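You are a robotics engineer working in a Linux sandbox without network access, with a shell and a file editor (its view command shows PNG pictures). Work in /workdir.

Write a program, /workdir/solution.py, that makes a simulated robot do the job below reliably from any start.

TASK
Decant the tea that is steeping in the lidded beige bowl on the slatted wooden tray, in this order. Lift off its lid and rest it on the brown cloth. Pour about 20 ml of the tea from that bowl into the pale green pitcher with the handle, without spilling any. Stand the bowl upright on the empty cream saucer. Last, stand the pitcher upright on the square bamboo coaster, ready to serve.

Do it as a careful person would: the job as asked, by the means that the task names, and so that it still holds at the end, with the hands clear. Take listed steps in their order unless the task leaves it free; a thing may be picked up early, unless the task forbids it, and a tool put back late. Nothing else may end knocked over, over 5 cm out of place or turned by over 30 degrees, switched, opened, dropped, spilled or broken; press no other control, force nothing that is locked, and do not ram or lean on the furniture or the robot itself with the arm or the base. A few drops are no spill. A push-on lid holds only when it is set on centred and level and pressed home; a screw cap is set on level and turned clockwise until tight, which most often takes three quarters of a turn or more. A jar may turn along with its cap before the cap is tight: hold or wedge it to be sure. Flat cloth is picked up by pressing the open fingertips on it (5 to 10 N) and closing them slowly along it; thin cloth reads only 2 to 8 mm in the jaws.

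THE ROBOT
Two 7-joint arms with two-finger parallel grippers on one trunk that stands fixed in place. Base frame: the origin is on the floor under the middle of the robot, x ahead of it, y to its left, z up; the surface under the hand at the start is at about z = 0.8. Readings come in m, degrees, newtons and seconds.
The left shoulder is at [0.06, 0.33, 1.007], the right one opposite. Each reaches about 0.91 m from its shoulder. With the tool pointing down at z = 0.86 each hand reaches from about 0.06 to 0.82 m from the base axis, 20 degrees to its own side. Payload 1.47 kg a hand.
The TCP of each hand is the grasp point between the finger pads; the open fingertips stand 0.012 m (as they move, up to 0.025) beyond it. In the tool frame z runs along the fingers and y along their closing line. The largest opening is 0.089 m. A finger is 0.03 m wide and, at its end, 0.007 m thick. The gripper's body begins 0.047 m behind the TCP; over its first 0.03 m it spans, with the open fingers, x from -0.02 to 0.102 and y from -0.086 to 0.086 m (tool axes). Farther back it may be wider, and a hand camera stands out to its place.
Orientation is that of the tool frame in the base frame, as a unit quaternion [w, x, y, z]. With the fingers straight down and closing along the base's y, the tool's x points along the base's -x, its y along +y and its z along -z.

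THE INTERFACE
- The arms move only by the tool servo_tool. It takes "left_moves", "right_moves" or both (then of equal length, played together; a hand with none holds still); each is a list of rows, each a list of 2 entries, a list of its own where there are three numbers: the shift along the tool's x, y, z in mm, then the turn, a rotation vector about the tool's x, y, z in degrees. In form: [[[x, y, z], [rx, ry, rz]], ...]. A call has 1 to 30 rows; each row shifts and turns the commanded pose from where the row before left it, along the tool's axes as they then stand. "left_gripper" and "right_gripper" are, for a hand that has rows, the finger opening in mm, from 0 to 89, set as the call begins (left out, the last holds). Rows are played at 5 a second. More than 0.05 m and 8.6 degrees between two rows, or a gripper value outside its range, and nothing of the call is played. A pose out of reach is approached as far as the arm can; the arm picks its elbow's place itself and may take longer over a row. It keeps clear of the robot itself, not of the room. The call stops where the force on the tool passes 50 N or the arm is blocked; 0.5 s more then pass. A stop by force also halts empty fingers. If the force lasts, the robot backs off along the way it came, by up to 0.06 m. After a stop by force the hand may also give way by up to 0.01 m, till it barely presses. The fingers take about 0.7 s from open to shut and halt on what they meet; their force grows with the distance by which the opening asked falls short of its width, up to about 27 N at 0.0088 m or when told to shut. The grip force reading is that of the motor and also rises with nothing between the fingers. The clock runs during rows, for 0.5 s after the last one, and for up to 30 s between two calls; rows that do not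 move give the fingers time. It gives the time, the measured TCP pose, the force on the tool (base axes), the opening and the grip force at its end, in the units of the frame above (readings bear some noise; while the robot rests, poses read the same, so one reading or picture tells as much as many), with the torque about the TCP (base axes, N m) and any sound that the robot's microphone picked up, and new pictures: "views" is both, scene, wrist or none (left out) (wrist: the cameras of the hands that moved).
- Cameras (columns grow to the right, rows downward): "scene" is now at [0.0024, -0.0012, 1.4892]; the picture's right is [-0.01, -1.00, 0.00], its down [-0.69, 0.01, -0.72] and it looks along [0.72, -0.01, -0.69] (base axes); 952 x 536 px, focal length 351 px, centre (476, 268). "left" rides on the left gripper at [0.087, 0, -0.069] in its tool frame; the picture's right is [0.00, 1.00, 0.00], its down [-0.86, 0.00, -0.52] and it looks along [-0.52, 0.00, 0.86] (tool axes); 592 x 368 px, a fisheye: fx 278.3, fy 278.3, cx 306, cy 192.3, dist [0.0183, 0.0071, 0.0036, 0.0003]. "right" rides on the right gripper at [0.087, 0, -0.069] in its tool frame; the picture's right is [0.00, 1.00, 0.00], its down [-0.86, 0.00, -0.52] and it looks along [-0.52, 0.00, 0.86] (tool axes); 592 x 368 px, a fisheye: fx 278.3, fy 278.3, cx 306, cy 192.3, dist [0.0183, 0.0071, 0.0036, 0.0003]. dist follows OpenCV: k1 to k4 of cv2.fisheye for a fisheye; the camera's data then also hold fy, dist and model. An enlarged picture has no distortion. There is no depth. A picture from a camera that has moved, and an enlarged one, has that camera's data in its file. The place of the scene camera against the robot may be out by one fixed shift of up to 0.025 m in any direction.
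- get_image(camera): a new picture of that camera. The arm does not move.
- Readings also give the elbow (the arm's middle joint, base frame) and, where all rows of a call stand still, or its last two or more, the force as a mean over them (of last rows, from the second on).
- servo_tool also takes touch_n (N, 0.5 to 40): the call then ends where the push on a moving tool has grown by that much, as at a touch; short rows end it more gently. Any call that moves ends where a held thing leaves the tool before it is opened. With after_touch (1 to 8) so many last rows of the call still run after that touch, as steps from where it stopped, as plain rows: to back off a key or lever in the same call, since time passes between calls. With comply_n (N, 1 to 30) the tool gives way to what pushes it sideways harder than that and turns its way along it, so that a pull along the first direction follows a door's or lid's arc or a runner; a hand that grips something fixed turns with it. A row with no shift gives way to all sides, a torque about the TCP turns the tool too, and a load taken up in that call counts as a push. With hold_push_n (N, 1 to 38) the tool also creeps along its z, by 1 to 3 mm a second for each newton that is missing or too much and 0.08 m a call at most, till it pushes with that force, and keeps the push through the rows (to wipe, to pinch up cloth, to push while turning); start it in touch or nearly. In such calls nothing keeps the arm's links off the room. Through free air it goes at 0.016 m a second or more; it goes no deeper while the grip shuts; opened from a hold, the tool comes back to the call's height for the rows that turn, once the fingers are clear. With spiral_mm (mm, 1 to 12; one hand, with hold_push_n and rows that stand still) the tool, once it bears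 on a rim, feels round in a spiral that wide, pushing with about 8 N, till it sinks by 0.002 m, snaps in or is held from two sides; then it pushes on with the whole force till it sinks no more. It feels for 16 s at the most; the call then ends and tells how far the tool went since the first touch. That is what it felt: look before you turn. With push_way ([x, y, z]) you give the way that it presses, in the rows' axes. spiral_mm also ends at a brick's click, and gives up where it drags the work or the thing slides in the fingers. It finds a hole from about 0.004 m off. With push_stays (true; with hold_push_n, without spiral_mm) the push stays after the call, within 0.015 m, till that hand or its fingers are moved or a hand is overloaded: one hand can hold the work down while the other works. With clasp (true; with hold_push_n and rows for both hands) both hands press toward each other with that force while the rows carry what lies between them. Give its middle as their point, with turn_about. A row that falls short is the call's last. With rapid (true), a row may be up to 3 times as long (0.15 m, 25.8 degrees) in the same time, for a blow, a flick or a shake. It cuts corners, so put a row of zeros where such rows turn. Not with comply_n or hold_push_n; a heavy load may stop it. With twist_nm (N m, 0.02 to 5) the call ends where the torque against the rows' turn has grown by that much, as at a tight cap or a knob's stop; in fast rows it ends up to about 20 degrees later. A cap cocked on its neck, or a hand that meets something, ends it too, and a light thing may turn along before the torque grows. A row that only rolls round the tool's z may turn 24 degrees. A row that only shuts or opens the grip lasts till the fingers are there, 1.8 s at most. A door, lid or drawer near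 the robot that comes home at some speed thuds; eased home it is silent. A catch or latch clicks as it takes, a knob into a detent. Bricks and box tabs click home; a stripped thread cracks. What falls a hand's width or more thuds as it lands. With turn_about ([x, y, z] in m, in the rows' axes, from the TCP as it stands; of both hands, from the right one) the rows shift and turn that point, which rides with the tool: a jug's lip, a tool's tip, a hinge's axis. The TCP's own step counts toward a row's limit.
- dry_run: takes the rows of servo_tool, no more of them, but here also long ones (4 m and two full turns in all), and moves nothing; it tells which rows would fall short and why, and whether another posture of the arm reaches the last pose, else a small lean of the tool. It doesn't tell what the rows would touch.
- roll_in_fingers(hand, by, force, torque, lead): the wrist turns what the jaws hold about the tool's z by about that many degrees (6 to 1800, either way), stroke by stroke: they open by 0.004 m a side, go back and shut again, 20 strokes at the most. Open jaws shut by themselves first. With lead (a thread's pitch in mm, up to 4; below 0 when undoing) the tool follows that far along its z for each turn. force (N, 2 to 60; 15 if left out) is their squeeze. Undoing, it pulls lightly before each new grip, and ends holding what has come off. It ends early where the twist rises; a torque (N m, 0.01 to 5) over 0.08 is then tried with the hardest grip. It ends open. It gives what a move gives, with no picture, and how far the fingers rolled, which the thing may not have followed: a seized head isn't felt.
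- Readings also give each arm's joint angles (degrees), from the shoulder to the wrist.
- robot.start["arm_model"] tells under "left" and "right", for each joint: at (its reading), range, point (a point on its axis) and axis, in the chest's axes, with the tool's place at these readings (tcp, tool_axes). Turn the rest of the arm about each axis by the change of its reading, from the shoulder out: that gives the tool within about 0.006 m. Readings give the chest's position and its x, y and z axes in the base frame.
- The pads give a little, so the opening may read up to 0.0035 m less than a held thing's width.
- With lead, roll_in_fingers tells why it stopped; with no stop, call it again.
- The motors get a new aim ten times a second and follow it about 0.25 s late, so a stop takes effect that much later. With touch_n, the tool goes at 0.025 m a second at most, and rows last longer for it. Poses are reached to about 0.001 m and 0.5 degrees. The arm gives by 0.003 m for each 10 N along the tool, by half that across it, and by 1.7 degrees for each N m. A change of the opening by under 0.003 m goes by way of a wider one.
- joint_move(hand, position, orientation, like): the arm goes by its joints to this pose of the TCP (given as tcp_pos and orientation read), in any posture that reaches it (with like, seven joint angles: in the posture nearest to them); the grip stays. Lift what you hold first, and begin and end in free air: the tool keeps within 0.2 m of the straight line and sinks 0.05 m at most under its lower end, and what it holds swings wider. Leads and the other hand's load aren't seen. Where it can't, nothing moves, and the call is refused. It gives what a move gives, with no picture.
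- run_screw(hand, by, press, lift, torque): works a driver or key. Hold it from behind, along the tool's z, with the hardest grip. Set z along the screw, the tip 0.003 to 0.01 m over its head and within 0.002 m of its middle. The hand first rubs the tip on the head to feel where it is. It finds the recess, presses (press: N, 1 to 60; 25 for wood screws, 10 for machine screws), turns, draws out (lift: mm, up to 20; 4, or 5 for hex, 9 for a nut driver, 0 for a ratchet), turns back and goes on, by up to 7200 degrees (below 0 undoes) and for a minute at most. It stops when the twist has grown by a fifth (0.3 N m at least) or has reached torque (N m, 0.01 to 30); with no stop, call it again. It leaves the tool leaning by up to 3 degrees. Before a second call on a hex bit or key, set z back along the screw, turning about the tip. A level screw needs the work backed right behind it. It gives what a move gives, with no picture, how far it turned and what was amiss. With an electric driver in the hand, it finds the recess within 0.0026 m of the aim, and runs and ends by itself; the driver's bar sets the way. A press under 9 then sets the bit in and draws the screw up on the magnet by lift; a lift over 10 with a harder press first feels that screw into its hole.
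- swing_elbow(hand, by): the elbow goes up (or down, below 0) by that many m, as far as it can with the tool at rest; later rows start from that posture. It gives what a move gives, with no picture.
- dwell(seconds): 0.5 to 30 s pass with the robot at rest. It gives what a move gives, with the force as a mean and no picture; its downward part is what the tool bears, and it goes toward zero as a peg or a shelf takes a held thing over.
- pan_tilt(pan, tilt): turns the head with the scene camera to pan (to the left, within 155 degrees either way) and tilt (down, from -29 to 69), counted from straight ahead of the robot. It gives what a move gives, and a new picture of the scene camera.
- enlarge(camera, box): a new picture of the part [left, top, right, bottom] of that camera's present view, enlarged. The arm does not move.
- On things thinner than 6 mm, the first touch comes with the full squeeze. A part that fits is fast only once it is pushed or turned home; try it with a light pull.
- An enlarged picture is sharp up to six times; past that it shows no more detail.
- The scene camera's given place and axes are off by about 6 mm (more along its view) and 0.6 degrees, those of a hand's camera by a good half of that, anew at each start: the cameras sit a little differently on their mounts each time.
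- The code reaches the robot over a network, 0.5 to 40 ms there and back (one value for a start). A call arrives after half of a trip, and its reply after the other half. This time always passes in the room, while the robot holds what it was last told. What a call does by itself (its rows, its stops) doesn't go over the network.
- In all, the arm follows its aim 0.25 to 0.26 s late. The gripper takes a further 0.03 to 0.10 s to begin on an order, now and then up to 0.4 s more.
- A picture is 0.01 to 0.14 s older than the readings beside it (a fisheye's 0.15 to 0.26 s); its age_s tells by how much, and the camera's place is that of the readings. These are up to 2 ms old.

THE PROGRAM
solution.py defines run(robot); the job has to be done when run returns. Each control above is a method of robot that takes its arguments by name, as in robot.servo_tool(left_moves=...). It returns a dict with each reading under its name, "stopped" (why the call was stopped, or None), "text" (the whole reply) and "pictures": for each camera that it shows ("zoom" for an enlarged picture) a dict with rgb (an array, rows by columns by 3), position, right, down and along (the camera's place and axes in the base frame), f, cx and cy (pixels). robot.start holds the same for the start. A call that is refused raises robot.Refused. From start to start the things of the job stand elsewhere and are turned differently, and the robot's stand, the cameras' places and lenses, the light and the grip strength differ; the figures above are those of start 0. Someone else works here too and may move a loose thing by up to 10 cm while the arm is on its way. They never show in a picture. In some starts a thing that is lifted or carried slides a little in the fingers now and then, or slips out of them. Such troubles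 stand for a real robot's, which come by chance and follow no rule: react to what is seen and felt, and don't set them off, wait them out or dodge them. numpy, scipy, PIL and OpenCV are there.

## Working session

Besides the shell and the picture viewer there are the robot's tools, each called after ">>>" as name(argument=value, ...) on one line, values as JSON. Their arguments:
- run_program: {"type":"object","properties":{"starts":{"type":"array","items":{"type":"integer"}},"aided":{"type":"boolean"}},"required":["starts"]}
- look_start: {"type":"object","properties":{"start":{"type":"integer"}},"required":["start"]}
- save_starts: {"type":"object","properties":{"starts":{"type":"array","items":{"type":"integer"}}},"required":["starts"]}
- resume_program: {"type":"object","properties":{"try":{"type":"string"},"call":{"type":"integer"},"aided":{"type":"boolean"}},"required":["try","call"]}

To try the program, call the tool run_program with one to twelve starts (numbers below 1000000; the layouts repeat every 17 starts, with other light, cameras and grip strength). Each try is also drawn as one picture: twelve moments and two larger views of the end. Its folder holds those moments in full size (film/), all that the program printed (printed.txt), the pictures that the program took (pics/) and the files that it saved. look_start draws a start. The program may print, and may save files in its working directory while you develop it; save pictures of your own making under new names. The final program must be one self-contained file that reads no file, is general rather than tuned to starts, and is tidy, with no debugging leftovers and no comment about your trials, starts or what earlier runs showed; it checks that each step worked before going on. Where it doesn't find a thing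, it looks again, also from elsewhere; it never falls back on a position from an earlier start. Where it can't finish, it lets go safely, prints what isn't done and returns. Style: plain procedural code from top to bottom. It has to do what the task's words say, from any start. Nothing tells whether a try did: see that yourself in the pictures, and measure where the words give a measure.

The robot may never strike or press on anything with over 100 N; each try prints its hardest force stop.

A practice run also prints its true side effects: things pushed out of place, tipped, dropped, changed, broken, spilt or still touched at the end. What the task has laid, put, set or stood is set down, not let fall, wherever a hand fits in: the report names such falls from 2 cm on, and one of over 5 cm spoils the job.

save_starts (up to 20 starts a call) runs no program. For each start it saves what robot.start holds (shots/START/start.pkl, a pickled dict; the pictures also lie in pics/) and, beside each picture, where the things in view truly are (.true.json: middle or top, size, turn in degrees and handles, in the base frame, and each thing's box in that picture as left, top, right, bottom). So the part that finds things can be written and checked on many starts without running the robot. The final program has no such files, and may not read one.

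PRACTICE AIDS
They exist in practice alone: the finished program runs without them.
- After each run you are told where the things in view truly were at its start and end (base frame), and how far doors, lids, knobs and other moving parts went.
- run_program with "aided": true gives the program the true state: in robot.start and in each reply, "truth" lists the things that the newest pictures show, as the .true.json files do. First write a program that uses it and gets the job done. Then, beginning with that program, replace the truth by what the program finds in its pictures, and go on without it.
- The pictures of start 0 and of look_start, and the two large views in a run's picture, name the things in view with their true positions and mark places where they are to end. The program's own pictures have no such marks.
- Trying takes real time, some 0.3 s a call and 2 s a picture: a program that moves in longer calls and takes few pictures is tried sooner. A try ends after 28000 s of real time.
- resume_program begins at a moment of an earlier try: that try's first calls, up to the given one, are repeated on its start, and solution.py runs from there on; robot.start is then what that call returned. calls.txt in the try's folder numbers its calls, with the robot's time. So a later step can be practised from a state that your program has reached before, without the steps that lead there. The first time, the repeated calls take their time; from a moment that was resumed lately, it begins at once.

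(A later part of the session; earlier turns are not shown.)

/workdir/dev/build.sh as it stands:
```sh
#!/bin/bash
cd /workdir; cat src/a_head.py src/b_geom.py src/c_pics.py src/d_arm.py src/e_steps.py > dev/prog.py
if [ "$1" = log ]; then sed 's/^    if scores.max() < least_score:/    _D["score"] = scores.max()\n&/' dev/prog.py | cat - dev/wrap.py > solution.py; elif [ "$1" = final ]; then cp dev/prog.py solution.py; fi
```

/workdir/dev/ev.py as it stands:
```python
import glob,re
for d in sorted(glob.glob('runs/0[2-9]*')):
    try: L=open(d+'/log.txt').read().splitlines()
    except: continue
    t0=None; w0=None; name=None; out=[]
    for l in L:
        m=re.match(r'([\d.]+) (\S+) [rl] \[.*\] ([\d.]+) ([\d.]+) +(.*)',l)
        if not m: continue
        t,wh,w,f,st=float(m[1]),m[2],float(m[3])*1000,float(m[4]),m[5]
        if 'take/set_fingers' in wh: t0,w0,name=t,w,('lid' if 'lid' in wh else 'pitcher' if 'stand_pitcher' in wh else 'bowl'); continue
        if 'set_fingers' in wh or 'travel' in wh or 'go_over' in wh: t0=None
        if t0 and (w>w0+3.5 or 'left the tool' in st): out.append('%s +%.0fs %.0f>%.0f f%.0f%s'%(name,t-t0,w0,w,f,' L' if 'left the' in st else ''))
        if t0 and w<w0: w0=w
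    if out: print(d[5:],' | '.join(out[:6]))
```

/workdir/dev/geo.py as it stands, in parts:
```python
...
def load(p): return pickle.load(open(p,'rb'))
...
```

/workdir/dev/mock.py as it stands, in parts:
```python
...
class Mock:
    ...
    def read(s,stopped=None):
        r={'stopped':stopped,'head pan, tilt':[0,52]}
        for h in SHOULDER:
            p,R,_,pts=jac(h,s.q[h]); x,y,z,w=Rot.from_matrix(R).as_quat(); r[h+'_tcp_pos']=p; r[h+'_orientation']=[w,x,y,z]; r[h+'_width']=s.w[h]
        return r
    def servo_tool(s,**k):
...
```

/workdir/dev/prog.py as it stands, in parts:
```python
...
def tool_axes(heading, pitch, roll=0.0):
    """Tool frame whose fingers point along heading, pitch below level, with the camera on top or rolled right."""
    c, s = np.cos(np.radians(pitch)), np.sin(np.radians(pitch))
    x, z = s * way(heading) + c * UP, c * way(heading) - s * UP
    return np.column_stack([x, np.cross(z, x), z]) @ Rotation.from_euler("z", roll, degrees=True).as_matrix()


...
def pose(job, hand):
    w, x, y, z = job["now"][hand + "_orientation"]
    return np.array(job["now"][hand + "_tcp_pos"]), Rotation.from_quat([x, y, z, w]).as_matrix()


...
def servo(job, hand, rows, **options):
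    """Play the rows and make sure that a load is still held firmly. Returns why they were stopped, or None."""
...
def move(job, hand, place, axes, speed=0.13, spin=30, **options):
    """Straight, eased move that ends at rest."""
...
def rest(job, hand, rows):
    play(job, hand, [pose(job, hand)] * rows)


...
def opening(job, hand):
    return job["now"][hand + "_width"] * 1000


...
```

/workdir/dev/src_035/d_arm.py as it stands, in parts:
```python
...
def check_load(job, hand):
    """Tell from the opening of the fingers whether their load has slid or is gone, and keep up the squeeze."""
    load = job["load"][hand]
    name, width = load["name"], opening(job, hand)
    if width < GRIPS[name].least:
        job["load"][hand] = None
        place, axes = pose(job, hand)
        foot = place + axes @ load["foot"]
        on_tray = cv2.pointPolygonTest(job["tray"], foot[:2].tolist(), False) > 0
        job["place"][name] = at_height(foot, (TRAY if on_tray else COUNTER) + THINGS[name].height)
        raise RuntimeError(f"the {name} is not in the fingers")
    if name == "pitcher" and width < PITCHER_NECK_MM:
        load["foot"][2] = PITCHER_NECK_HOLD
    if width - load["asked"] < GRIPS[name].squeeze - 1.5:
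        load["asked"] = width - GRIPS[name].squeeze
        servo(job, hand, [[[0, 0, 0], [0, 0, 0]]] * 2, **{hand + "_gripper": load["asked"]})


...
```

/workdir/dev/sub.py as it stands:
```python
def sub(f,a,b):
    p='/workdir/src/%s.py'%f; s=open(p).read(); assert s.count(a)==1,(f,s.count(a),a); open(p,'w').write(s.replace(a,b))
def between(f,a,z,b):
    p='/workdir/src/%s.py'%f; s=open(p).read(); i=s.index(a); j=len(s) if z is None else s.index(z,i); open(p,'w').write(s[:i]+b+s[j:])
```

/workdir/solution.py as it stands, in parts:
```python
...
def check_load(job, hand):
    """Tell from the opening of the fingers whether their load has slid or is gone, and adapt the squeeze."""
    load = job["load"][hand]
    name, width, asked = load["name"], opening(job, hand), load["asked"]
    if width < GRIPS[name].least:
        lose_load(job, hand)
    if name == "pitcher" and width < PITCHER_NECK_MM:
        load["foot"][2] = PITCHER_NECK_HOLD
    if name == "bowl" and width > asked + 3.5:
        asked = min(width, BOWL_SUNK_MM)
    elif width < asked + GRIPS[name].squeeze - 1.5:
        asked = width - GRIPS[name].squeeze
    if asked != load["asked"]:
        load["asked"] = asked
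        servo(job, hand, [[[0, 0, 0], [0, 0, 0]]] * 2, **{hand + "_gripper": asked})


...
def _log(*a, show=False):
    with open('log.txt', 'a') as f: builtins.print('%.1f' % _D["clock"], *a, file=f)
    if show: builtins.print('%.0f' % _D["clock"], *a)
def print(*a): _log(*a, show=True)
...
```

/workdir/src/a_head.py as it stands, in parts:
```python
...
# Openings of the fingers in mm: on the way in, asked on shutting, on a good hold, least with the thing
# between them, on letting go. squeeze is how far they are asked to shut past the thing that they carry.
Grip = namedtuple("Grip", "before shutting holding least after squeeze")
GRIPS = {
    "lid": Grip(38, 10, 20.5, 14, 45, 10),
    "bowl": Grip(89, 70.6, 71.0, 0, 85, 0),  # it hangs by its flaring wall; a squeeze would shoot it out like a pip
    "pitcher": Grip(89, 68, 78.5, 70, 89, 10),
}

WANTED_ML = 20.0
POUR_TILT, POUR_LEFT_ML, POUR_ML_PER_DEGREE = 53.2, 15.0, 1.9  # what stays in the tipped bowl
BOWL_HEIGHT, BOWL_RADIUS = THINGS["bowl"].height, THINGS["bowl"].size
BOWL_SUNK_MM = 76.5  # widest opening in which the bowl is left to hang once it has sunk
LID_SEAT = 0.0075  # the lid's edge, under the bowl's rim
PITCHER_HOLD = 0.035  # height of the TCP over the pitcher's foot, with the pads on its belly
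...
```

```bash
cd /workdir; python dev/ev.py | grep bowl; grep -H "SLID bowl" runs/0[2-5]*/log.txt | sed 's/runs\///; s/\/log.txt//' | awk -F: '{c[$1]++; if (c[$1]<=3) print}' | cut -c1-120; head -30 dev/exp9.py dev/exp10.py dev/exp11.py | cut -c1-200
```

```text
022_start54 bowl +44s 63>46 f0 L
026_start62 bowl +20s 66>45 f0 L
026_start63 bowl +22s 52>45 f0 L
032_start61 bowl +37s 75>82 f2
032_start62 bowl +34s 68>75 f0 L
035_start67 bowl +15s 70>67 f8 L | bowl +58s 72>71 f8 L | bowl +61s 68>59 f0 L
035_start68 bowl +27s 66>60 f0 L
055_start210 bowl +47s 72>77 f19 | bowl +48s 72>77 f0 | bowl +51s 72>77 f0 | bowl +54s 72>77 f0 | bowl +56s 72>77 f0 | bowl +58s 72>77 f0
020_start37:93.8 SLID bowl [6.0, 0.0, 13.0] [11.0, -1.0, 15.0] 50
020_start37:111.0 SLID bowl [10.0, 0.0, 15.0] [14.0, 0.0, 16.0] 30
020_start39:107.6 SLID bowl [4.0, 0.0, 13.0] [7.0, 0.0, 14.0] 2
020_start41:82.6 SLID bowl [4.0, 1.0, 15.0] [7.0, 0.0, 15.0] 3
020_start41:111.7 SLID bowl [8.0, 0.0, 15.0] [11.0, 0.0, 16.0] 2
020_start41:114.0 SLID bowl [11.0, 0.0, 16.0] [17.0, 0.0, 17.0] 32
020_start43:110.6 SLID bowl [10.0, -1.0, 13.0] [16.0, 1.0, 14.0] 1
020_start43:116.0 SLID bowl [16.0, 0.0, 14.0] [19.0, 0.0, 15.0] 2
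020_start44:89.6 SLID bowl [7.0, 0.0, 14.0] [13.0, -1.0, 16.0] 43
021_start43:117.2 SLID bowl [8.0, -1.0, 15.0] [13.0, -1.0, 16.0] 2
021_start46:112.3 SLID bowl [5.0, -1.0, 12.0] [8.0, 0.0, 12.0] 4
021_start46:119.5 SLID bowl [8.0, 0.0, 12.0] [15.0, 0.0, 12.0] 4
021_start49:117.3 SLID bowl [7.0, 0.0, 11.0] [12.0, 0.0, 12.0] 33
022_start43:107.4 SLID bowl [3.0, 0.0, 13.0] [9.0, 0.0, 15.0] 34
022_start43:110.3 SLID bowl [9.0, 0.0, 15.0] [12.0, 0.0, 16.0] 2
022_start54:86.2 SLID bowl [3.0, -1.0, 14.0] [7.0, 0.0, 15.0] 1
022_start54:113.9 SLID bowl [8.0, 0.0, 16.0] [20.0, 0.0, 16.0] 3
022_start54:123.4 SLID bowl [21.0, 0.0, 17.0] [12.0, -1.0, 44.0] 42
026_start54:97.5 SLID bowl [5.0, 0.0, 14.0] [8.0, -1.0, 15.0] 50
026_start54:143.1 SLID bowl [8.0, -1.0, 15.0] [14.0, 0.0, 16.0] 2
026_start55:125.8 SLID bowl [8.0, 0.0, 14.0] [14.0, 0.0, 15.0] 2
026_start60:104.5 SLID bowl [8.0, -1.0, 14.0] [10.0, -1.0, 15.0] 49
026_start61:110.2 SLID bowl [2.0, 0.0, 12.0] [5.0, 0.0, 13.0] 1
026_start62:93.3 SLID bowl [7.0, -1.0, 13.0] [16.0, 0.0, 16.0] 33
026_start62:100.0 SLID bowl [16.0, 0.0, 17.0] [46.0, 5.0, 51.0] 73
026_start63:102.9 SLID bowl [8.0, -1.0, 15.0] [38.0, 0.0, 34.0] 93
026_start63:104.2 SLID bowl [40.0, -1.0, 34.0] [42.0, 0.0, 40.0] 75
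032_start61:112.7 SLID bowl [2.0, 0.0, 11.0] [-27.0, -2.0, 70.0] 41
032_start61:112.7 SLID bowl [-27.0, -2.0, 70.0] [-38.0, -3.0, 83.0] 48
032_start61:115.7 SLID bowl [-38.0, -3.0, 83.0] [-102.0, -44.0, -100.0] 8
032_start62:98.3 SLID bowl [8.0, -1.0, 13.0] [12.0, 0.0, 15.0] 51
032_start62:171.7 SLID bowl [4.0, 0.0, 12.0] [11.0, 0.0, 15.0] 30
032_start62:174.6 SLID bowl [11.0, 0.0, 15.0] [14.0, 0.0, 16.0] 2
032_start63:134.2 SLID bowl [8.0, -1.0, 15.0] [11.0, 0.0, 16.0] 33
035_start55:115.6 SLID bowl [6.0, 0.0, 13.0] [10.0, 0.0, 15.0] 2
035_start56:113.8 SLID bowl [4.0, 1.0, 14.0] [8.0, -1.0, 15.0] 2
035_start62:145.6 SLID bowl [5.0, -1.0, 12.0] [10.0, -1.0, 14.0] 32
035_start67:85.7 SLID bowl [7.0, -1.0, 12.0] [11.0, 0.0, 12.0] 2
035_start67:92.5 SLID bowl [11.0, 0.0, 13.0] [15.0, 0.0, 16.0] 4
035_start67:141.3 SLID bowl [6.0, -1.0, 12.0] [12.0, 0.0, 13.0] 2
035_start68:78.0 SLID bowl [11.0, 0.0, 15.0] [15.0, 0.0, 15.0] 3
035_start68:79.5 SLID bowl [15.0, 0.0, 15.0] [19.0, 0.0, 17.0] 4
035_start68:157.9 SLID bowl [10.0, 0.0, 15.0] [15.0, 0.0, 18.0] 54
035_start69:85.2 SLID bowl [3.0, 0.0, 14.0] [9.0, 0.0, 15.0] 3
035_start69:119.8 SLID bowl [8.0, -1.0, 14.0] [15.0, 0.0, 16.0] 2
035_start70:87.7 SLID bowl [6.0, 0.0, 14.0] [8.0, 0.0, 16.0] 27
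038_start68:129.3 SLID bowl [4.0, 0.0, 12.0] [4.0, 0.0, 9.0] 4
038_start68:370.9 SLID bowl [4.0, 0.0, 12.0] [4.0, 0.0, 9.0] 6
055_start210:138.2 SLID bowl [7.0, 0.0, 7.0] [-1.0, 0.0, 7.0] 7
055_start210:139.6 SLID bowl [-1.0, 0.0, 7.0] [-93.0, -9.0, 7.0] 56
055_start210:142.2 SLID bowl [-93.0, -9.0, 7.0] [-89.0, 29.0, 7.0] 56
==> dev/exp9.py <==

def run(robot):
    job = {"robot": robot, "now": robot.start, "place": {}, "load": {"right": None, "left": None}}
    p0, R0 = pose(job, "right")
    for d in np.arange(0.0, 0.0751, 0.0075):
        move(job, "right", p0 + d * R0[:, 2], R0, speed=0.02, right_gripper=89)
        r = robot.get_image(camera="right")
        T = {t["name"]: t["centre"] for t in r["truth"]}
        print(round(d * 1000), job["now"]["clock"], job["now"]["right_tcp_pos"], T.get("gaiwan saucer"), T.get("gaiwan bowl"), job["now"]["right_force"])

==> dev/exp10.py <==

H, O, PITCH, W = 0.0225, 0.013, 27, 70.6
CASES = [(12, 54), (12, 30), (12, 0), (12, 54), (0, 48), (12, 44), (27, 0), (20, 56)]
def run(robot):
    job = {"robot": robot, "now": robot.start, "place": {}, "load": {"right": None, "left": None}}
    T = lambda n="gaiwan bowl": [t for t in job["now"]["truth"] if t["name"] == n][0]
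    def state():
        p, R = pose(job, "right"); t = T()
        return np.r_[R.T @ (t["centre"] - p) * 1000, t["tilt"], opening(job, "right"), job["now"]["right_gripper_force"]]
    fmt = lambda s: "(%.0f %.0f %.0f t%.0f w%.1f f%.0f)" % tuple(s)
    p0, R0 = pose(job, "right"); hd = np.degrees(np.arctan2(R0[1, 2], R0[0, 2]))
    out = []
    def go(p, R, tag, **k):
        try: touched = move(job, "right", p, R, **k)
        except RuntimeError as e: out.append(str(e)[:50]); touched = None
        if tag: out.append(tag + fmt(state()) + ("T" if touched else ""))
    for pitch, roll in CASES:
        foot = at_height(T()["centre"], TRAY)
        p = foot + H * UP - O * way(hd); R = tool_axes(hd, PITCH)
        go(p + 0.006 * UP, R, "", speed=0.03, right_gripper=89)
        go(p, R, "", speed=0.02, touch_n=2)
        set_fingers(job, "right", W); out.append("z%.1f" % (pose(job, "right")[0][2] * 1000) + fmt(state()))
        go(p + 0.05 * UP, tool_axes(hd, pitch), "", speed=0.03)
        go(p + 0.095 * UP, tool_axes(hd, pitch), "up", speed=0.05)
        go(p + 0.095 * UP, tool_axes(hd, pitch, roll), "roll", spin=15)
        set_fingers(job, "right", opening(job, "right") + 9.6); out.append("OPEN" + fmt(state()))
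        set_fingers(job, "right", W); s = state(); out.append("shut" + fmt(s))
        if s[0] > -30:
            go(p + 0.095 * UP, tool_axes(hd, pitch), "back", spin=15)
            go(p + 0.03 * UP, R, "", speed=0.05)

==> dev/exp11.py <==

def run(robot):
    job = {"robot": robot, "now": robot.start, "place": {}, "load": {"right": None, "left": None}}
    T = lambda n="gaiwan bowl": [t for t in job["now"]["truth"] if t["name"] == n][0]
    p0, R0 = pose(job, "right"); hd = np.degrees(np.arctan2(R0[1, 2], R0[0, 2]))
    foot = at_height(T()["centre"], TRAY)
    for PITCH in (30, 27, 24, 21):
        p = foot + 0.029 * UP - 0.012 * way(hd); R = tool_axes(hd, PITCH)
        move(job, "right", p, R, speed=0.03, right_gripper=89)
        set_fingers(job, "right", 76)
        t = move(job, "right", p - 0.014 * UP, R, speed=0.003, touch_n=2)
        q, Q = pose(job, "right")
        print(PITCH, t, np.round((q - foot) * 1000, 1), "pitch %.1f" % np.degrees(np.arcsin(-Q[2, 2])), job["now"]["right_force"], job["now"]["right_ft_torque"], T()["centre"])
        move(job, "right", q + 0.0015 * UP, R, speed=0.01)
        set_fingers(job, "right", 67)
        print("   z %.1f" % ((pose(job, "right")[0][2] - TRAY) * 1000), opening(job, "right"), job["now"]["right_gripper_force"], job["now"]["right_force"], T()["centre"])
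        set_fingers(job, "right", 80)
```

```bash
cd /workdir; grep -n -E " 13[3-9]\.[0-9] s" runs/055_start210/calls.txt; cat > dev/exp14.py <<'E'

def run(robot):
    job = {"robot": robot, "now": robot.start, "place": {}, "load": {"right": None, "left": None}}
    T = lambda n="gaiwan bowl": [t for t in job["now"]["truth"] if t["name"] == n][0]
    def state(tag):
        p, R = pose(job, "right"); t = T()
        print(tag, "%.1f (%.0f %.0f %.0f t%.0f w%.1f f%.0f)" % (job["now"]["clock"], *(R.T @ (t["centre"] - p) * 1000), t["tilt"], opening(job, "right"), job["now"]["right_gripper_force"]), job["now"]["stopped"])
    Z = [[[0, 0, 0], [0, 0, 0]]]
    state("start")
    for k in range(4):
        job["now"] = robot.dwell(seconds=0.5); state("dwell")
    for w in (76.5,):
        servo(job, "right", Z, right_gripper=w); state(w)
        for k in range(2):
            job["now"] = robot.dwell(seconds=0.5); state("dwell")
E
dev/build.sh none; cat dev/prog.py dev/exp14.py > solution.py
```

```text
76:76 133.0 s servo_tool
77:77 133.0 s enlarge
78:78 138.2 s servo_tool
79:79 139.6 s servo_tool
```

>>> resume_program(try="055_start210", call=78, aided=true)

```text
start 210: the program ran to its end; ended at 146 s after 7 calls; force stops 0; side effects: gaiwan tipped; gaiwan was dropped, not set down; picture: runs/056_start210/film.png
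truly, at the start (base frame, m): gaiwan lid middle [0.674, -0.077, 0.909], turned -90.0 degrees; tea cloth middle [0.563, 0.382, 0.803]; gaiwan bowl middle [0.674, -0.077, 0.878], turned -90.0 degrees; tea pitcher middle [0.267, -0.052, 0.837], turned -176.0 degrees; gaiwan saucer middle [0.78, -0.053, 0.857], turned -6.0 degrees; bamboo coaster middle [0.272, -0.198, 0.804], turned -58.0 degrees; tea cup middle [0.61, 0.095, 0.866], turned -90.0 degrees; fifth tassel lock tip middle [0.538, -0.091, 0.84], turned to 0.0 degrees (shut -80.0, open 80.0); third tassel lock tip middle [0.536, -0.076, 0.842], turned to 0.1 degrees (shut -80.0, open 80.0); fourth tassel lock tip middle [0.539, -0.084, 0.842], turned to 0.0 degrees (shut -80.0, open 80.0); fifth tassel lock middle [0.568, -0.091, 0.857], turned to -0.1 degrees (shut -80.0, open 80.0); third tassel lock middle [0.568, -0.082, 0.858], turned to -0.1 degrees (shut -80.0, open 80.0); second tassel lock tip middle [0.537, -0.069, 0.843], turned to 0.1 degrees (shut -80.0, open 80.0); second tassel lock middle [0.569, -0.078, 0.858], turned to -0.1 degrees (shut -80.0, open 80.0); first tassel lock tip middle [0.535, -0.061, 0.841], turned to 1.1 degrees (shut -80.0, open 80.0); first tassel lock middle [0.569, -0.073, 0.857], turned to -0.1 degrees (shut -80.0, open 80.0)
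truly, at the end (base frame, m): gaiwan lid middle [0.562, 0.382, 0.816], turned -82.0 degrees; tea cloth middle [0.563, 0.382, 0.803]; gaiwan bowl middle [0.638, -0.081, 0.88], turned -97.0 degrees; tea pitcher middle [0.267, -0.052, 0.837], turned -176.0 degrees; gaiwan saucer middle [0.78, -0.053, 0.857], turned -6.0 degrees; bamboo coaster middle [0.272, -0.198, 0.804], turned -58.0 degrees; tassel middle [0.594, -0.097, 0.858], turned to 0.3 degrees (shut -70.0, open 70.0); first charm coin middle [0.613, -0.1, 0.852], turned to -0.1 degrees (shut -25.0, open 25.0); tea cup middle [0.635, -0.011, 0.866], turned -90.0 degrees; second tassel lock middle [0.566, -0.089, 0.858], turned to -0.4 degrees (shut -80.0, open 80.0); third tassel lock middle [0.566, -0.093, 0.858], turned to -0.4 degrees (shut -80.0, open 80.0); first tassel lock middle [0.566, -0.085, 0.857], turned to -0.3 degrees (shut -80.0, open 80.0); fourth tassel lock tip middle [0.537, -0.099, 0.842], turned to -0.1 degrees (shut -80.0, open 80.0); second tassel lock tip middle [0.534, -0.085, 0.842], turned to 1.4 degrees (shut -80.0, open 80.0); fifth tassel lock tip middle [0.537, -0.106, 0.84], turned to -0.0 degrees (shut -80.0, open 80.0); third tassel lock tip middle [0.534, -0.092, 0.842], turned to 2.1 degrees (shut -80.0, open 80.0)
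truly, parts that move: fifth tassel lock tip turns from -80 (shut) to 80 (open) degrees: 0 at the start, 0 to 0 on the way, -0 at the end; third tassel lock tip turns from -80 (shut) to 80 (open) degrees: 0.1 at the start, 0.1 to 2.1 on the way, 2.1 at the end; fourth tassel lock tip turns from -80 (shut) to 80 (open) degrees: 0 at the start, -0.1 to 0 on the way, -0.1 at the end; fifth tassel lock turns from -80 (shut) to 80 (open) degrees: -0.1 at the start, -0.2 to -0.1 on the way, -0.2 at the end; third tassel lock turns from -80 (shut) to 80 (open) degrees: -0.1 at the start, -0.4 to -0.1 on the way, -0.4 at the end; second tassel lock tip turns from -80 (shut) to 80 (open) degrees: 0.1 at the start, 0.1 to 1.4 on the way, 1.4 at the end; second tassel lock turns from -80 (shut) to 80 (open) degrees: -0.1 at the start, -0.4 to -0.1 on the way, -0.4 at the end; first tassel lock tip turns from -80 (shut) to 80 (open) degrees: 1.1 at the start, 1.1 to 1.2 on the way, 1.2 at the end
start 138.2 (-1 -0 7 t7 w76.9 f19) None
dwell 139.2 (-2 1 7 t7 w76.9 f19) None
dwell 140.2 (-2 1 7 t7 w76.9 f19) None
dwell 141.2 (-2 1 8 t7 w76.9 f19) None
dwell 142.3 (-2 1 8 t7 w76.9 f19) None
76.5 143.5 (-91 -4 21 t56 w76.9 f0) None
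dwell 144.5 (-91 -4 21 t56 w76.9 f0) None
dwell 145.5 (-91 -4 21 t56 w76.9 f0) None
```

```bash
cd /workdir; cat > dev/exp14.py <<'E'

def run(robot):
    job = {"robot": robot, "now": robot.start, "place": {}, "load": {"right": None, "left": None}}
    T = lambda n="gaiwan bowl": [t for t in job["now"]["truth"] if t["name"] == n][0]
    def state(tag):
        p, R = pose(job, "right"); t = T()
        print(tag, "%.1f (%.0f %.0f %.0f t%.0f w%.1f f%.0f)" % (job["now"]["clock"], *(R.T @ (t["centre"] - p) * 1000), t["tilt"], opening(job, "right"), job["now"]["right_gripper_force"]), job["now"]["stopped"] or "", end="; ")
    Z = [[[0, 0, 0], [0, 0, 0]]]
    state("start")
    robot.get_image(camera="right")
    p0, R0 = pose(job, "right"); hd = np.degrees(np.arctan2(R0[1, 2], R0[0, 2]))
    if W: servo(job, "right", Z * 2, right_gripper=W); state(W)
    for pitch, roll, spin in (8, 30, 30), (8, 50, 5), (8, 0, 20), (14, 0, 10), (8, 50, 20), (8, 0, 20), (24, 0, 20):
        move(job, "right", p0, tool_axes(hd, pitch, roll), spin=spin); state((pitch, roll))
        rest(job, "right", 10); state("rest")
    robot.get_image(camera="right")
E
cat dev/prog.py dev/exp14.py > solution.py; echo "W = 0" >> solution.py
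```

```text
(no output)
```

>>> resume_program(try="055_start210", call=78, aided=true)

```text
start 210: the program ran to its end; ended at 179 s after 16 calls; force stops 0; side effects: gaiwan is still touched; picture: runs/057_start210/film.png
truly, at the start (base frame, m): gaiwan lid middle [0.674, -0.077, 0.909], turned -90.0 degrees; tea cloth middle [0.563, 0.382, 0.803]; gaiwan bowl middle [0.674, -0.077, 0.878], turned -90.0 degrees; tea pitcher middle [0.267, -0.052, 0.837], turned -176.0 degrees; gaiwan saucer middle [0.78, -0.053, 0.857], turned -6.0 degrees; bamboo coaster middle [0.272, -0.198, 0.804], turned -58.0 degrees; tea cup middle [0.61, 0.095, 0.866], turned -90.0 degrees; fifth tassel lock tip middle [0.538, -0.091, 0.84], turned to 0.0 degrees (shut -80.0, open 80.0); third tassel lock tip middle [0.536, -0.076, 0.842], turned to 0.1 degrees (shut -80.0, open 80.0); fourth tassel lock tip middle [0.539, -0.084, 0.842], turned to 0.0 degrees (shut -80.0, open 80.0); fifth tassel lock middle [0.568, -0.091, 0.857], turned to -0.1 degrees (shut -80.0, open 80.0); third tassel lock middle [0.568, -0.082, 0.858], turned to -0.1 degrees (shut -80.0, open 80.0); second tassel lock tip middle [0.537, -0.069, 0.843], turned to 0.1 degrees (shut -80.0, open 80.0); second tassel lock middle [0.569, -0.078, 0.858], turned to -0.1 degrees (shut -80.0, open 80.0); first tassel lock tip middle [0.535, -0.061, 0.841], turned to 1.1 degrees (shut -80.0, open 80.0); first tassel lock middle [0.569, -0.073, 0.857], turned to -0.1 degrees (shut -80.0, open 80.0)
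truly, at the end (base frame, m): gaiwan lid middle [0.562, 0.382, 0.816], turned -82.0 degrees; tea cloth middle [0.563, 0.382, 0.803]; gaiwan bowl middle [0.642, -0.08, 0.977], turned -95.0 degrees; tea pitcher middle [0.267, -0.052, 0.837], turned -176.0 degrees; gaiwan saucer middle [0.78, -0.053, 0.857], turned -6.0 degrees; bamboo coaster middle [0.272, -0.198, 0.804], turned -58.0 degrees; coin charm middle [0.639, -0.107, 0.853], turned -90.0 degrees; second charm coin middle [0.625, -0.102, 0.852], turned to -0.0 degrees (shut -25.0, open 25.0); tassel middle [0.595, -0.089, 0.858], turned to 0.1 degrees (shut -70.0, open 70.0); first charm coin middle [0.613, -0.095, 0.852], turned to -0.0 degrees (shut -25.0, open 25.0); fourth charm coin middle [0.651, -0.114, 0.852], turned to 0.0 degrees (shut -25.0, open 25.0); fifth charm coin middle [0.665, -0.118, 0.852], turned to -0.0 degrees (shut -25.0, open 25.0); sixth charm coin middle [0.679, -0.123, 0.851], turned to -0.0 degrees (shut -25.0, open 25.0); tea cup middle [0.635, -0.012, 0.866], turned -90.0 degrees; fourth tassel lock middle [0.568, -0.087, 0.858], turned to -0.3 degrees (shut -80.0, open 80.0); second tassel lock middle [0.569, -0.078, 0.858], turned to -0.2 degrees (shut -80.0, open 80.0)
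truly, parts that move: fifth tassel lock tip turns from -80 (shut) to 80 (open) degrees: 0 at the start, 0 to 0 on the way, 0 at the end; third tassel lock tip turns from -80 (shut) to 80 (open) degrees: 0.1 at the start, 0.1 to 0.1 on the way, 0.1 at the end; fourth tassel lock tip turns from -80 (shut) to 80 (open) degrees: 0 at the start, 0 to 0 on the way, 0 at the end; fifth tassel lock turns from -80 (shut) to 80 (open) degrees: -0.1 at the start, -0.1 to -0.1 on the way, -0.1 at the end; third tassel lock turns from -80 (shut) to 80 (open) degrees: -0.1 at the start, -0.2 to -0.1 on the way, -0.2 at the end; second tassel lock tip turns from -80 (shut) to 80 (open) degrees: 0.1 at the start, 0.1 to 0.1 on the way, 0.1 at the end; second tassel lock turns from -80 (shut) to 80 (open) degrees: -0.1 at the start, -0.2 to -0.1 on the way, -0.2 at the end; first tassel lock tip turns from -80 (shut) to 80 (open) degrees: 1.1 at the start, 1.1 to 1.1 on the way, 1.1 at the end
start 137.7 (8 0 7 t6 w71.7 f5) ; (8, 30) 140.1 (8 0 8 t30 w71.7 f5) ; rest 142.6 (8 0 8 t30 w71.7 f5) ; (8, 50) 148.1 (8 0 8 t49 w71.7 f5) ; rest 150.7 (7 -0 7 t49 w71.7 f4) ; (8, 0) 154.6 (8 0 7 t6 w71.7 f6) ; rest 157.1 (8 0 7 t6 w71.7 f5) ; (14, 0) 159.0 (7 -0 8 t1 w71.7 f5) ; rest 161.6 (7 -0 8 t1 w71.7 f4) ; (8, 50) 165.5 (7 -0 7 t49 w71.7 f5) ; rest 168.0 (7 -0 7 t49 w71.7 f5) ; (8, 0) 171.9 (7 0 7 t6 w71.7 f5) ; rest 174.5 (7 0 7 t6 w71.7 f5) ; (24, 0) 176.8 (8 -0 8 t10 w71.7 f5) ; rest 179.3 (8 -0 8 t10 w71.7 f4) ;
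```

```bash
cd /workdir; cat > dev/exp14.py <<'E'

def run(robot):
    job = {"robot": robot, "now": robot.start, "place": {}, "load": {"right": None, "left": None}}
    T = lambda n="gaiwan bowl": [t for t in job["now"]["truth"] if t["name"] == n][0]
    def state(tag):
        p, R = pose(job, "right"); t = T(); q = R.T @ (t["centre"] - p) * 1000
        print(tag, "(%.0f %.0f %.0f t%.0f w%.1f f%.0f)" % (*q, t["tilt"], opening(job, "right"), job["now"]["right_gripper_force"]), (job["now"]["stopped"] or "")[:60], end=";")
        return q[0] > -30
    Z = [[[0, 0, 0], [0, 0, 0]]]
    state("start")
    robot.get_image(camera="right")
    p0, R0 = pose(job, "right"); hd = np.degrees(np.arctan2(R0[1, 2], R0[0, 2])); P = np.degrees(np.arcsin(-R0[2, 2]))
    for wide in 77, 79, 81, 83, 85:
        print()
        servo(job, "right", Z, right_gripper=wide); state(wide)
        servo(job, "right", Z * 2, right_gripper=70.6)
        if not state("shut"): return
        for pitch, roll, spin in (P, 30, 30), (P, 49, 5), (P, 0, 20), (24, 0, 20), (P, 0, 20):
            move(job, "right", p0, tool_axes(hd, pitch, roll), spin=spin)
            rest(job, "right", 5)
            if not state("%.0f/%d" % (pitch, roll)): return
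        robot.get_image(camera="right")
E
cat dev/prog.py dev/exp14.py > solution.py; grep -B1 -A2 "= stand_bowl" runs/055_start46/log.txt | cut -c1-80;  grep -E " 11[3-9]\.[0-9] s" runs/055_start46/calls.txt
```

```text
114.3 Poured 20 ml.
114.3 ===== stand_bowl
119.3 stand_bowl r [608.5, -219.3, 974.7] [-8.0, 10.0, -1.0, 126.0, 95.0, 66.0, 
119.3      held bowl [9.0, 0.0, 11.0] 11 -101.0
65 113.0 s servo_tool
66 114.3 s servo_tool
67 114.3 s enlarge
68 119.3 s servo_tool
```

>>> resume_program(try="055_start210", call=78, aided=true)

```text
start 210: the program ran to its end; ended at 140 s after 3 calls; force stops 0; side effects: gaiwan tipped; spilled 1 ml, and the words allow no drop; gaiwan was dropped, not set down; picture: runs/058_start210/film.png
truly, at the start (base frame, m): gaiwan lid middle [0.674, -0.077, 0.909], turned -90.0 degrees; tea cloth middle [0.563, 0.382, 0.803]; gaiwan bowl middle [0.674, -0.077, 0.878], turned -90.0 degrees; tea pitcher middle [0.267, -0.052, 0.837], turned -176.0 degrees; gaiwan saucer middle [0.78, -0.053, 0.857], turned -6.0 degrees; bamboo coaster middle [0.272, -0.198, 0.804], turned -58.0 degrees; tea cup middle [0.61, 0.095, 0.866], turned -90.0 degrees; fifth tassel lock tip middle [0.538, -0.091, 0.84], turned to 0.0 degrees (shut -80.0, open 80.0); third tassel lock tip middle [0.536, -0.076, 0.842], turned to 0.1 degrees (shut -80.0, open 80.0); fourth tassel lock tip middle [0.539, -0.084, 0.842], turned to 0.0 degrees (shut -80.0, open 80.0); fifth tassel lock middle [0.568, -0.091, 0.857], turned to -0.1 degrees (shut -80.0, open 80.0); third tassel lock middle [0.568, -0.082, 0.858], turned to -0.1 degrees (shut -80.0, open 80.0); second tassel lock tip middle [0.537, -0.069, 0.843], turned to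 0.1 degrees (shut -80.0, open 80.0); second tassel lock middle [0.569, -0.078, 0.858], turned to -0.1 degrees (shut -80.0, open 80.0); first tassel lock tip middle [0.535, -0.061, 0.841], turned to 1.1 degrees (shut -80.0, open 80.0); first tassel lock middle [0.569, -0.073, 0.857], turned to -0.1 degrees (shut -80.0, open 80.0)
truly, at the end (base frame, m): gaiwan lid middle [0.562, 0.382, 0.816], turned -82.0 degrees; tea cloth middle [0.563, 0.382, 0.803]; gaiwan bowl middle [0.634, -0.079, 0.88], turned -108.0 degrees; tea pitcher middle [0.267, -0.052, 0.837], turned -176.0 degrees; gaiwan saucer middle [0.78, -0.053, 0.857], turned -6.0 degrees; bamboo coaster middle [0.272, -0.198, 0.804], turned -58.0 degrees; coin charm middle [0.64, -0.109, 0.853], turned -80.0 degrees; second charm coin middle [0.625, -0.107, 0.852], turned to -0.0 degrees (shut -25.0, open 25.0); tassel middle [0.593, -0.099, 0.858], turned to 0.5 degrees (shut -70.0, open 70.0); fourth charm coin middle [0.653, -0.114, 0.852], turned to 0.0 degrees (shut -25.0, open 25.0); first charm coin middle [0.613, -0.101, 0.852], turned to -0.0 degrees (shut -25.0, open 25.0); fifth charm coin middle [0.668, -0.115, 0.852], turned to -0.0 degrees (shut -25.0, open 25.0); sixth charm coin middle [0.683, -0.117, 0.851], turned to -0.0 degrees (shut -25.0, open 25.0); tea cup middle [0.635, -0.009, 0.866], turned -88.0 degrees; second tassel lock middle [0.566, -0.092, 0.858], turned to -0.7 degrees (shut -80.0, open 80.0); third tassel lock middle [0.566, -0.097, 0.858], turned to -0.8 degrees (shut -80.0, open 80.0)
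truly, parts that move: fifth tassel lock tip turns from -80 (shut) to 80 (open) degrees: 0 at the start, 0 to 0 on the way, 0 at the end; third tassel lock tip turns from -80 (shut) to 80 (open) degrees: 0.1 at the start, 0.1 to 0.1 on the way, 0.1 at the end; fourth tassel lock tip turns from -80 (shut) to 80 (open) degrees: 0 at the start, 0 to 0 on the way, 0 at the end; fifth tassel lock turns from -80 (shut) to 80 (open) degrees: -0.1 at the start, -0.1 to -0.1 on the way, -0.1 at the end; third tassel lock turns from -80 (shut) to 80 (open) degrees: -0.1 at the start, -0.8 to -0.1 on the way, -0.8 at the end; second tassel lock tip turns from -80 (shut) to 80 (open) degrees: 0.1 at the start, 0.1 to 0.1 on the way, 0.1 at the end; second tassel lock turns from -80 (shut) to 80 (open) degrees: -0.1 at the start, -0.7 to -0.1 on the way, -0.7 at the end; first tassel lock tip turns from -80 (shut) to 80 (open) degrees: 1.1 at the start, 1.1 to 1.1 on the way, 1.1 at the end
start (-1 -0 8 t7 w76.9 f20) ;
77 (-92 -8 22 t54 w76.9 f0) ;shut (-92 -8 22 t54 w70.9 f0) ;
```

```bash
cd /workdir; python - <<'E'
s=open('dev/exp14.py').read()
s=s.replace("for wide in 77, 79, 81, 83, 85:","for wide in 0, 77, 79, 81, 83, 85:")
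s=s.replace('''        servo(job, "right", Z, right_gripper=wide); state(wide)
        servo(job, "right", Z * 2, right_gripper=70.6)
''','''        if wide:
            if wide < opening(job, "right") + 3.3: continue
            servo(job, "right", Z, right_gripper=wide); state(wide)
            servo(job, "right", Z * 2, right_gripper=70.6)
        elif opening(job, "right") < 74: continue
''')
open('dev/exp14.py','w').write(s)
E
cat dev/prog.py dev/exp14.py > solution.py
```

```text
(no output)
```

>>> resume_program(try="055_start210", call=78, aided=true)

```text
start 210: the program ran to its end; ended at 189 s after 27 calls; force stops 0; side effects: spilled 3 ml, and the words allow no drop; gaiwan is still touched; something was spilt; picture: runs/059_start210/film.png
truly, at the start (base frame, m): gaiwan lid middle [0.674, -0.077, 0.909], turned -90.0 degrees; tea cloth middle [0.563, 0.382, 0.803]; gaiwan bowl middle [0.674, -0.077, 0.878], turned -90.0 degrees; tea pitcher middle [0.267, -0.052, 0.837], turned -176.0 degrees; gaiwan saucer middle [0.78, -0.053, 0.857], turned -6.0 degrees; bamboo coaster middle [0.272, -0.198, 0.804], turned -58.0 degrees; tea cup middle [0.61, 0.095, 0.866], turned -90.0 degrees; fifth tassel lock tip middle [0.538, -0.091, 0.84], turned to 0.0 degrees (shut -80.0, open 80.0); third tassel lock tip middle [0.536, -0.076, 0.842], turned to 0.1 degrees (shut -80.0, open 80.0); fourth tassel lock tip middle [0.539, -0.084, 0.842], turned to 0.0 degrees (shut -80.0, open 80.0); fifth tassel lock middle [0.568, -0.091, 0.857], turned to -0.1 degrees (shut -80.0, open 80.0); third tassel lock middle [0.568, -0.082, 0.858], turned to -0.1 degrees (shut -80.0, open 80.0); second tassel lock tip middle [0.537, -0.069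, 0.843], turned to 0.1 degrees (shut -80.0, open 80.0); second tassel lock middle [0.569, -0.078, 0.858], turned to -0.1 degrees (shut -80.0, open 80.0); first tassel lock tip middle [0.535, -0.061, 0.841], turned to 1.1 degrees (shut -80.0, open 80.0); first tassel lock middle [0.569, -0.073, 0.857], turned to -0.1 degrees (shut -80.0, open 80.0)
truly, at the end (base frame, m): gaiwan lid middle [0.562, 0.382, 0.816], turned -82.0 degrees; tea cloth middle [0.563, 0.382, 0.803]; gaiwan bowl middle [0.635, -0.083, 0.964], turned -99.0 degrees; tea pitcher middle [0.267, -0.052, 0.837], turned -176.0 degrees; gaiwan saucer middle [0.78, -0.053, 0.857], turned -6.0 degrees; bamboo coaster middle [0.272, -0.198, 0.804], turned -58.0 degrees; coin charm middle [0.639, -0.107, 0.853], turned -90.0 degrees; second charm coin middle [0.625, -0.102, 0.852], turned to -0.0 degrees (shut -25.0, open 25.0); tassel middle [0.595, -0.089, 0.858], turned to 0.2 degrees (shut -70.0, open 70.0); fourth charm coin middle [0.651, -0.114, 0.852], turned to 0.0 degrees (shut -25.0, open 25.0); first charm coin middle [0.613, -0.095, 0.852], turned to -0.0 degrees (shut -25.0, open 25.0); fifth charm coin middle [0.665, -0.118, 0.852], turned to -0.0 degrees (shut -25.0, open 25.0); sixth charm coin middle [0.679, -0.123, 0.851], turned to -0.0 degrees (shut -25.0, open 25.0); tea cup middle [0.635, -0.012, 0.866], turned -90.0 degrees; second tassel lock middle [0.569, -0.078, 0.858], turned to -0.4 degrees (shut -80.0, open 80.0); third tassel lock middle [0.568, -0.082, 0.858], turned to -0.4 degrees (shut -80.0, open 80.0)
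truly, parts that move: fifth tassel lock tip turns from -80 (shut) to 80 (open) degrees: 0 at the start, 0 to 0 on the way, 0 at the end; third tassel lock tip turns from -80 (shut) to 80 (open) degrees: 0.1 at the start, 0.1 to 0.1 on the way, 0.1 at the end; fourth tassel lock tip turns from -80 (shut) to 80 (open) degrees: 0 at the start, 0 to 0 on the way, 0 at the end; fifth tassel lock turns from -80 (shut) to 80 (open) degrees: -0.1 at the start, -0.1 to -0.1 on the way, -0.1 at the end; third tassel lock turns from -80 (shut) to 80 (open) degrees: -0.1 at the start, -0.4 to -0.1 on the way, -0.4 at the end; second tassel lock tip turns from -80 (shut) to 80 (open) degrees: 0.1 at the start, 0.1 to 0.1 on the way, 0.1 at the end; second tassel lock turns from -80 (shut) to 80 (open) degrees: -0.1 at the start, -0.4 to -0.1 on the way, -0.4 at the end; first tassel lock tip turns from -80 (shut) to 80 (open) degrees: 1.1 at the start, 1.1 to 1.1 on the way, 1.1 at the end
start (8 0 7 t6 w71.7 f5) ;

77 (-2 0 4 t9 w77.9 f3) ;shut (-2 0 5 t8 w76.8 f22) ;8/30 (-1 0 6 t31 w76.8 f22) ;8/49 (-1 -1 6 t50 w76.8 f23) ;8/0 (-2 -0 6 t8 w76.8 f23) ;24/0 (-1 -0 6 t24 w76.8 f22) ;8/0 (-2 -0 6 t9 w76.8 f22) ;

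81 (-7 -7 5 t11 w84.0 f12) ;shut (-8 -7 5 t11 w84.0 f24) ;8/30 (-8 -7 6 t40 w84.0 f24) ;8/49 (-8 -7 6 t59 w84.0 f24) ;8/0 (-7 -7 6 t11 w84.0 f24) ;24/0 (-7 -7 6 t23 w84.0 f24) ;8/0 (-7 -6 6 t11 w84.0 f23) ;
```

>>> resume_program(try="055_start46", call=68, aided=true)

```text
start 46: the program ran to its end; ended at 221 s after 53 calls; force stops 0; side effects: gaiwan is still touched; picture: runs/060_start46/film.png
truly, at the start (base frame, m): gaiwan lid middle [0.674, -0.227, 0.909], turned -90.0 degrees; tea cloth middle [0.563, 0.232, 0.803]; gaiwan bowl middle [0.674, -0.227, 0.878], turned -90.0 degrees; tea pitcher middle [0.315, 0.162, 0.837], turned -42.0 degrees; gaiwan saucer middle [0.756, -0.203, 0.857], turned -90.0 degrees; bamboo coaster middle [0.441, -0.324, 0.804], turned 161.0 degrees; tea cup middle [0.61, -0.055, 0.866], turned -90.0 degrees; green leaf middle [0.681, -0.023, 0.851], turned -90.0 degrees; first tassel lock tip middle [0.535, -0.211, 0.841], turned to 1.1 degrees (shut -80.0, open 80.0); tea cup middle [0.635, -0.162, 0.866], turned -90.0 degrees; green leaf middle [0.711, -0.014, 0.851], turned -90.0 degrees; second tassel lock tip middle [0.537, -0.219, 0.843], turned to 0.1 degrees (shut -80.0, open 80.0); third tassel lock tip middle [0.536, -0.226, 0.842], turned to 0.1 degrees (shut -80.0, open 80.0); first tassel lock middle [0.569, -0.223, 0.857], turned to -0.1 degrees (shut -80.0, open 80.0); tea leaf dish middle [0.707, -0.08, 0.864], turned -90.0 degrees; second tassel lock middle [0.569, -0.228, 0.858], turned to -0.1 degrees (shut -80.0, open 80.0)
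truly, at the end (base frame, m): gaiwan lid middle [0.56, 0.232, 0.816], turned -55.0 degrees; tea cloth middle [0.564, 0.232, 0.803]; gaiwan bowl middle [0.617, -0.203, 0.969], turned -105.0 degrees; tea pitcher middle [0.315, 0.162, 0.837], turned -42.0 degrees; gaiwan saucer middle [0.756, -0.203, 0.857], turned -90.0 degrees; bamboo coaster middle [0.441, -0.324, 0.804], turned 161.0 degrees; tassel middle [0.595, -0.239, 0.858], turned to 0.2 degrees (shut -70.0, open 70.0); second tassel lock middle [0.569, -0.228, 0.858], turned to -0.3 degrees (shut -80.0, open 80.0); third tassel lock middle [0.568, -0.232, 0.858], turned to -0.3 degrees (shut -80.0, open 80.0); first tassel lock middle [0.569, -0.223, 0.857], turned to -0.3 degrees (shut -80.0, open 80.0); first charm coin middle [0.613, -0.245, 0.852], turned to -0.0 degrees (shut -25.0, open 25.0); fifth tassel lock middle [0.568, -0.241, 0.857], turned to -0.3 degrees (shut -80.0, open 80.0); tea cup middle [0.635, -0.162, 0.866], turned -90.0 degrees; second charm coin middle [0.625, -0.252, 0.852], turned to -0.0 degrees (shut -25.0, open 25.0); coin charm middle [0.639, -0.257, 0.853], turned -90.0 degrees; fourth charm coin middle [0.651, -0.264, 0.852], turned to 0.0 degrees (shut -25.0, open 25.0)
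truly, parts that move: first tassel lock tip turns from -80 (shut) to 80 (open) degrees: 1.1 at the start, 1.1 to 1.2 on the way, 1.2 at the end; second tassel lock tip turns from -80 (shut) to 80 (open) degrees: 0.1 at the start, 0.1 to 0.2 on the way, 0.2 at the end; third tassel lock tip turns from -80 (shut) to 80 (open) degrees: 0.1 at the start, 0.1 to 0.2 on the way, 0.2 at the end; first tassel lock turns from -80 (shut) to 80 (open) degrees: -0.1 at the start, -0.3 to -0.1 on the way, -0.3 at the end; second tassel lock turns from -80 (shut) to 80 (open) degrees: -0.1 at the start, -0.3 to -0.1 on the way, -0.3 at the end; tea scale tare button slides from 0 (shut) to 2 (open) mm: -0 at the start, -0 to -0 on the way, -0 at the end; fifth tassel lock turns from -80 (shut) to 80 (open) degrees: -0.1 at the start, -0.3 to -0.1 on the way, -0.3 at the end; fourth tassel lock turns from -80 (shut) to 80 (open) degrees: -0.1 at the start, -0.3 to -0.1 on the way, -0.3 at the end
start (9 -0 11 t11 w71.1 f0) ;

77 (-2 -0 6 t14 w78.2 f2) ;shut (-1 -0 5 t14 w77.6 f16) ;14/30 (-2 -1 6 t33 w77.6 f16) ;14/49 (-1 0 5 t50 w77.6 f16) ;14/0 (-2 0 6 t14 w77.6 f16) ;24/0 (-2 -0 6 t23 w77.6 f16) ;14/0 (-1 0 5 t14 w77.6 f16) ;

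81 (-4 1 13 t2 w82.9 f5) ;shut (-1 -1 14 t2 w77.4 f16) ;14/30 (-1 -0 14 t30 w77.4 f17) ;14/49 (-1 -1 14 t48 w77.4 f16) ;14/0 (-1 0 14 t2 w77.4 f16) ;24/0 (-1 0 14 t12 w77.4 f16) ;14/0 (-1 -0 15 t2 w77.4 f16) ;
83 (-5 1 14 t4 w83.4 f1) ;shut (-1 1 16 t3 w78.0 f16) ;14/30 (-1 0 17 t29 w78.0 f16) ;14/49 (-2 1 16 t47 w78.0 f17) ;14/0 (3 0 17 t3 w75.0 f11) ;24/0 (3 -0 17 t13 w75.0 f11) ;14/0 (3 0 17 t4 w75.0 f10) ;
85 (-8 0 16 t7 w85.6 f0) ;shut (-1 -0 18 t9 w76.6 f16) ;14/30 (-1 -1 19 t30 w76.6 f16) ;14/49 (-1 -0 19 t49 w76.6 f16) ;14/0 (-1 -1 19 t9 w76.6 f16) ;24/0 (-0 -0 19 t18 w76.6 f16) ;14/0 (-1 -0 19 t8 w76.6 f16) ;
```

```bash
cd /workdir; python - <<'E'
exec(open('/workdir/dev/sub.py').read())
sub('a_head','''BOWL_SUNK_MM = 76.5  # widest opening in which the bowl is left to hang once it has sunk
''','')
sub('d_arm','''    name, width, asked = load["name"], opening(job, hand), load["asked"]
''','''    name, width = load["name"], opening(job, hand)
''')
sub('d_arm','''    if name == "bowl" and width > asked + 3.5:
        asked = min(width, BOWL_SUNK_MM)
    elif width < asked + GRIPS[name].squeeze - 1.5:
        asked = width - GRIPS[name].squeeze
    if asked != load["asked"]:
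        load["asked"] = asked
        servo(job, hand, [[[0, 0, 0], [0, 0, 0]]] * 2, **{hand + "_gripper": asked})
''','''    if name != "bowl" and width < load["asked"] + SQUEEZE_MM - 1.5:
        load["asked"] = width - SQUEEZE_MM
        servo(job, hand, [[[0, 0, 0], [0, 0, 0]]] * 2, **{hand + "_gripper": load["asked"]})
''')
sub('d_arm','and adapt the squeeze.','and keep up the squeeze.')
between('a_head','# between them, on letting go.','WANTED_ML = ','''# between them, on letting go.
Grip = namedtuple("Grip", "before shutting holding least after")
GRIPS = {
    "lid": Grip(38, 10, 20.5, 14, 45),
    "bowl": Grip(89, 70.6, 71.0, 0, 85),  # it hangs by its flaring wall; a squeeze would shoot it out like a pip
    "pitcher": Grip(89, 68, 78.5, 70, 89),
}
SQUEEZE_MM = 10  # how far the fingers are asked to shut past the lid's knob and the pitcher

''')
E
sed -n 45,60p src/a_head.py
cat > dev/exp15.py <<'E'

# ======== experiment: the bowl sinks in the fingers
_watch = watch_bowl; _n = {"k": 0}
def watch_bowl(job, box=None):
    pic = _watch(job, box); _n["k"] += 1
    when = _n.setdefault("when", WHEN[int(abs(job["robot"].start["right_tcp_pos"][0]) * 1e4) % len(WHEN)])
    if _n["k"] == when:
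        Z = [[[0, 0, 0], [0, 0, 0]]]; r = job["robot"]
        r.servo_tool(right_moves=Z, right_gripper=WIDE); job["now"] = r.servo_tool(right_moves=Z * 2, right_gripper=70.6)
        _log("SINK", when, opening(job, "right"), show=True)
    return pic
WHEN = (1, 2, 3, 4, 5, 7); WIDE = 76.5
E
dev/build.sh log; cat dev/exp15.py >> solution.py; python - <<'E'
import pickle,glob
for s in list(range(17))+list(range(100,120)):
    d=pickle.load(open(f'/workdir/shots/{s}/start.pkl','rb')); print(s,(1, 2, 3, 4, 5, 7)[int(abs(d['right_tcp_pos'][0])*1e4)%6],end='; ')
E
```

```text
TEA_DEPTH = (0.0437, 0.0414, 0.0381, 0.0342, 0.0302, 0.0258, 0.0217)
TEA_RADIUS = (0.0215, 0.0237, 0.0260, 0.0279, 0.0297, 0.0313, 0.0326)
# Openings of the fingers in mm: on the way in, asked on shutting, on a good hold, least with the thing
# between them, on letting go.
Grip = namedtuple("Grip", "before shutting holding least after")
GRIPS = {
    "lid": Grip(38, 10, 20.5, 14, 45),
    "bowl": Grip(89, 70.6, 71.0, 0, 85),  # it hangs by its flaring wall; a squeeze would shoot it out like a pip
    "pitcher": Grip(89, 68, 78.5, 70, 89),
}
SQUEEZE_MM = 10  # how far the fingers are asked to shut past the lid's knob and the pitcher

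WANTED_ML = 20.0
POUR_TILT, POUR_LEFT_ML, POUR_ML_PER_DEGREE = 53.2, 15.0, 1.9  # what stays in the tipped bowl
BOWL_HEIGHT, BOWL_RADIUS = THINGS["bowl"].height, THINGS["bowl"].size
LID_SEAT = 0.0075  # the lid's edge, under the bowl's rim
0 2; 1 5; 2 3; 3 5; 4 1; 5 1; 6 5; 7 2; 8 4; 9 1; 10 7; 11 1; 12 7; 13 2; 14 2; 15 7; 16 4; 100 4; 101 2; 102 2; 103 5; 104 7; 105 1; 106 1; 107 5; 108 7; 109 5; 110 2; 111 2; 112 1; 113 4; 114 2; 115 5; 116 7; 117 2; 118 4; 119 3; 
```

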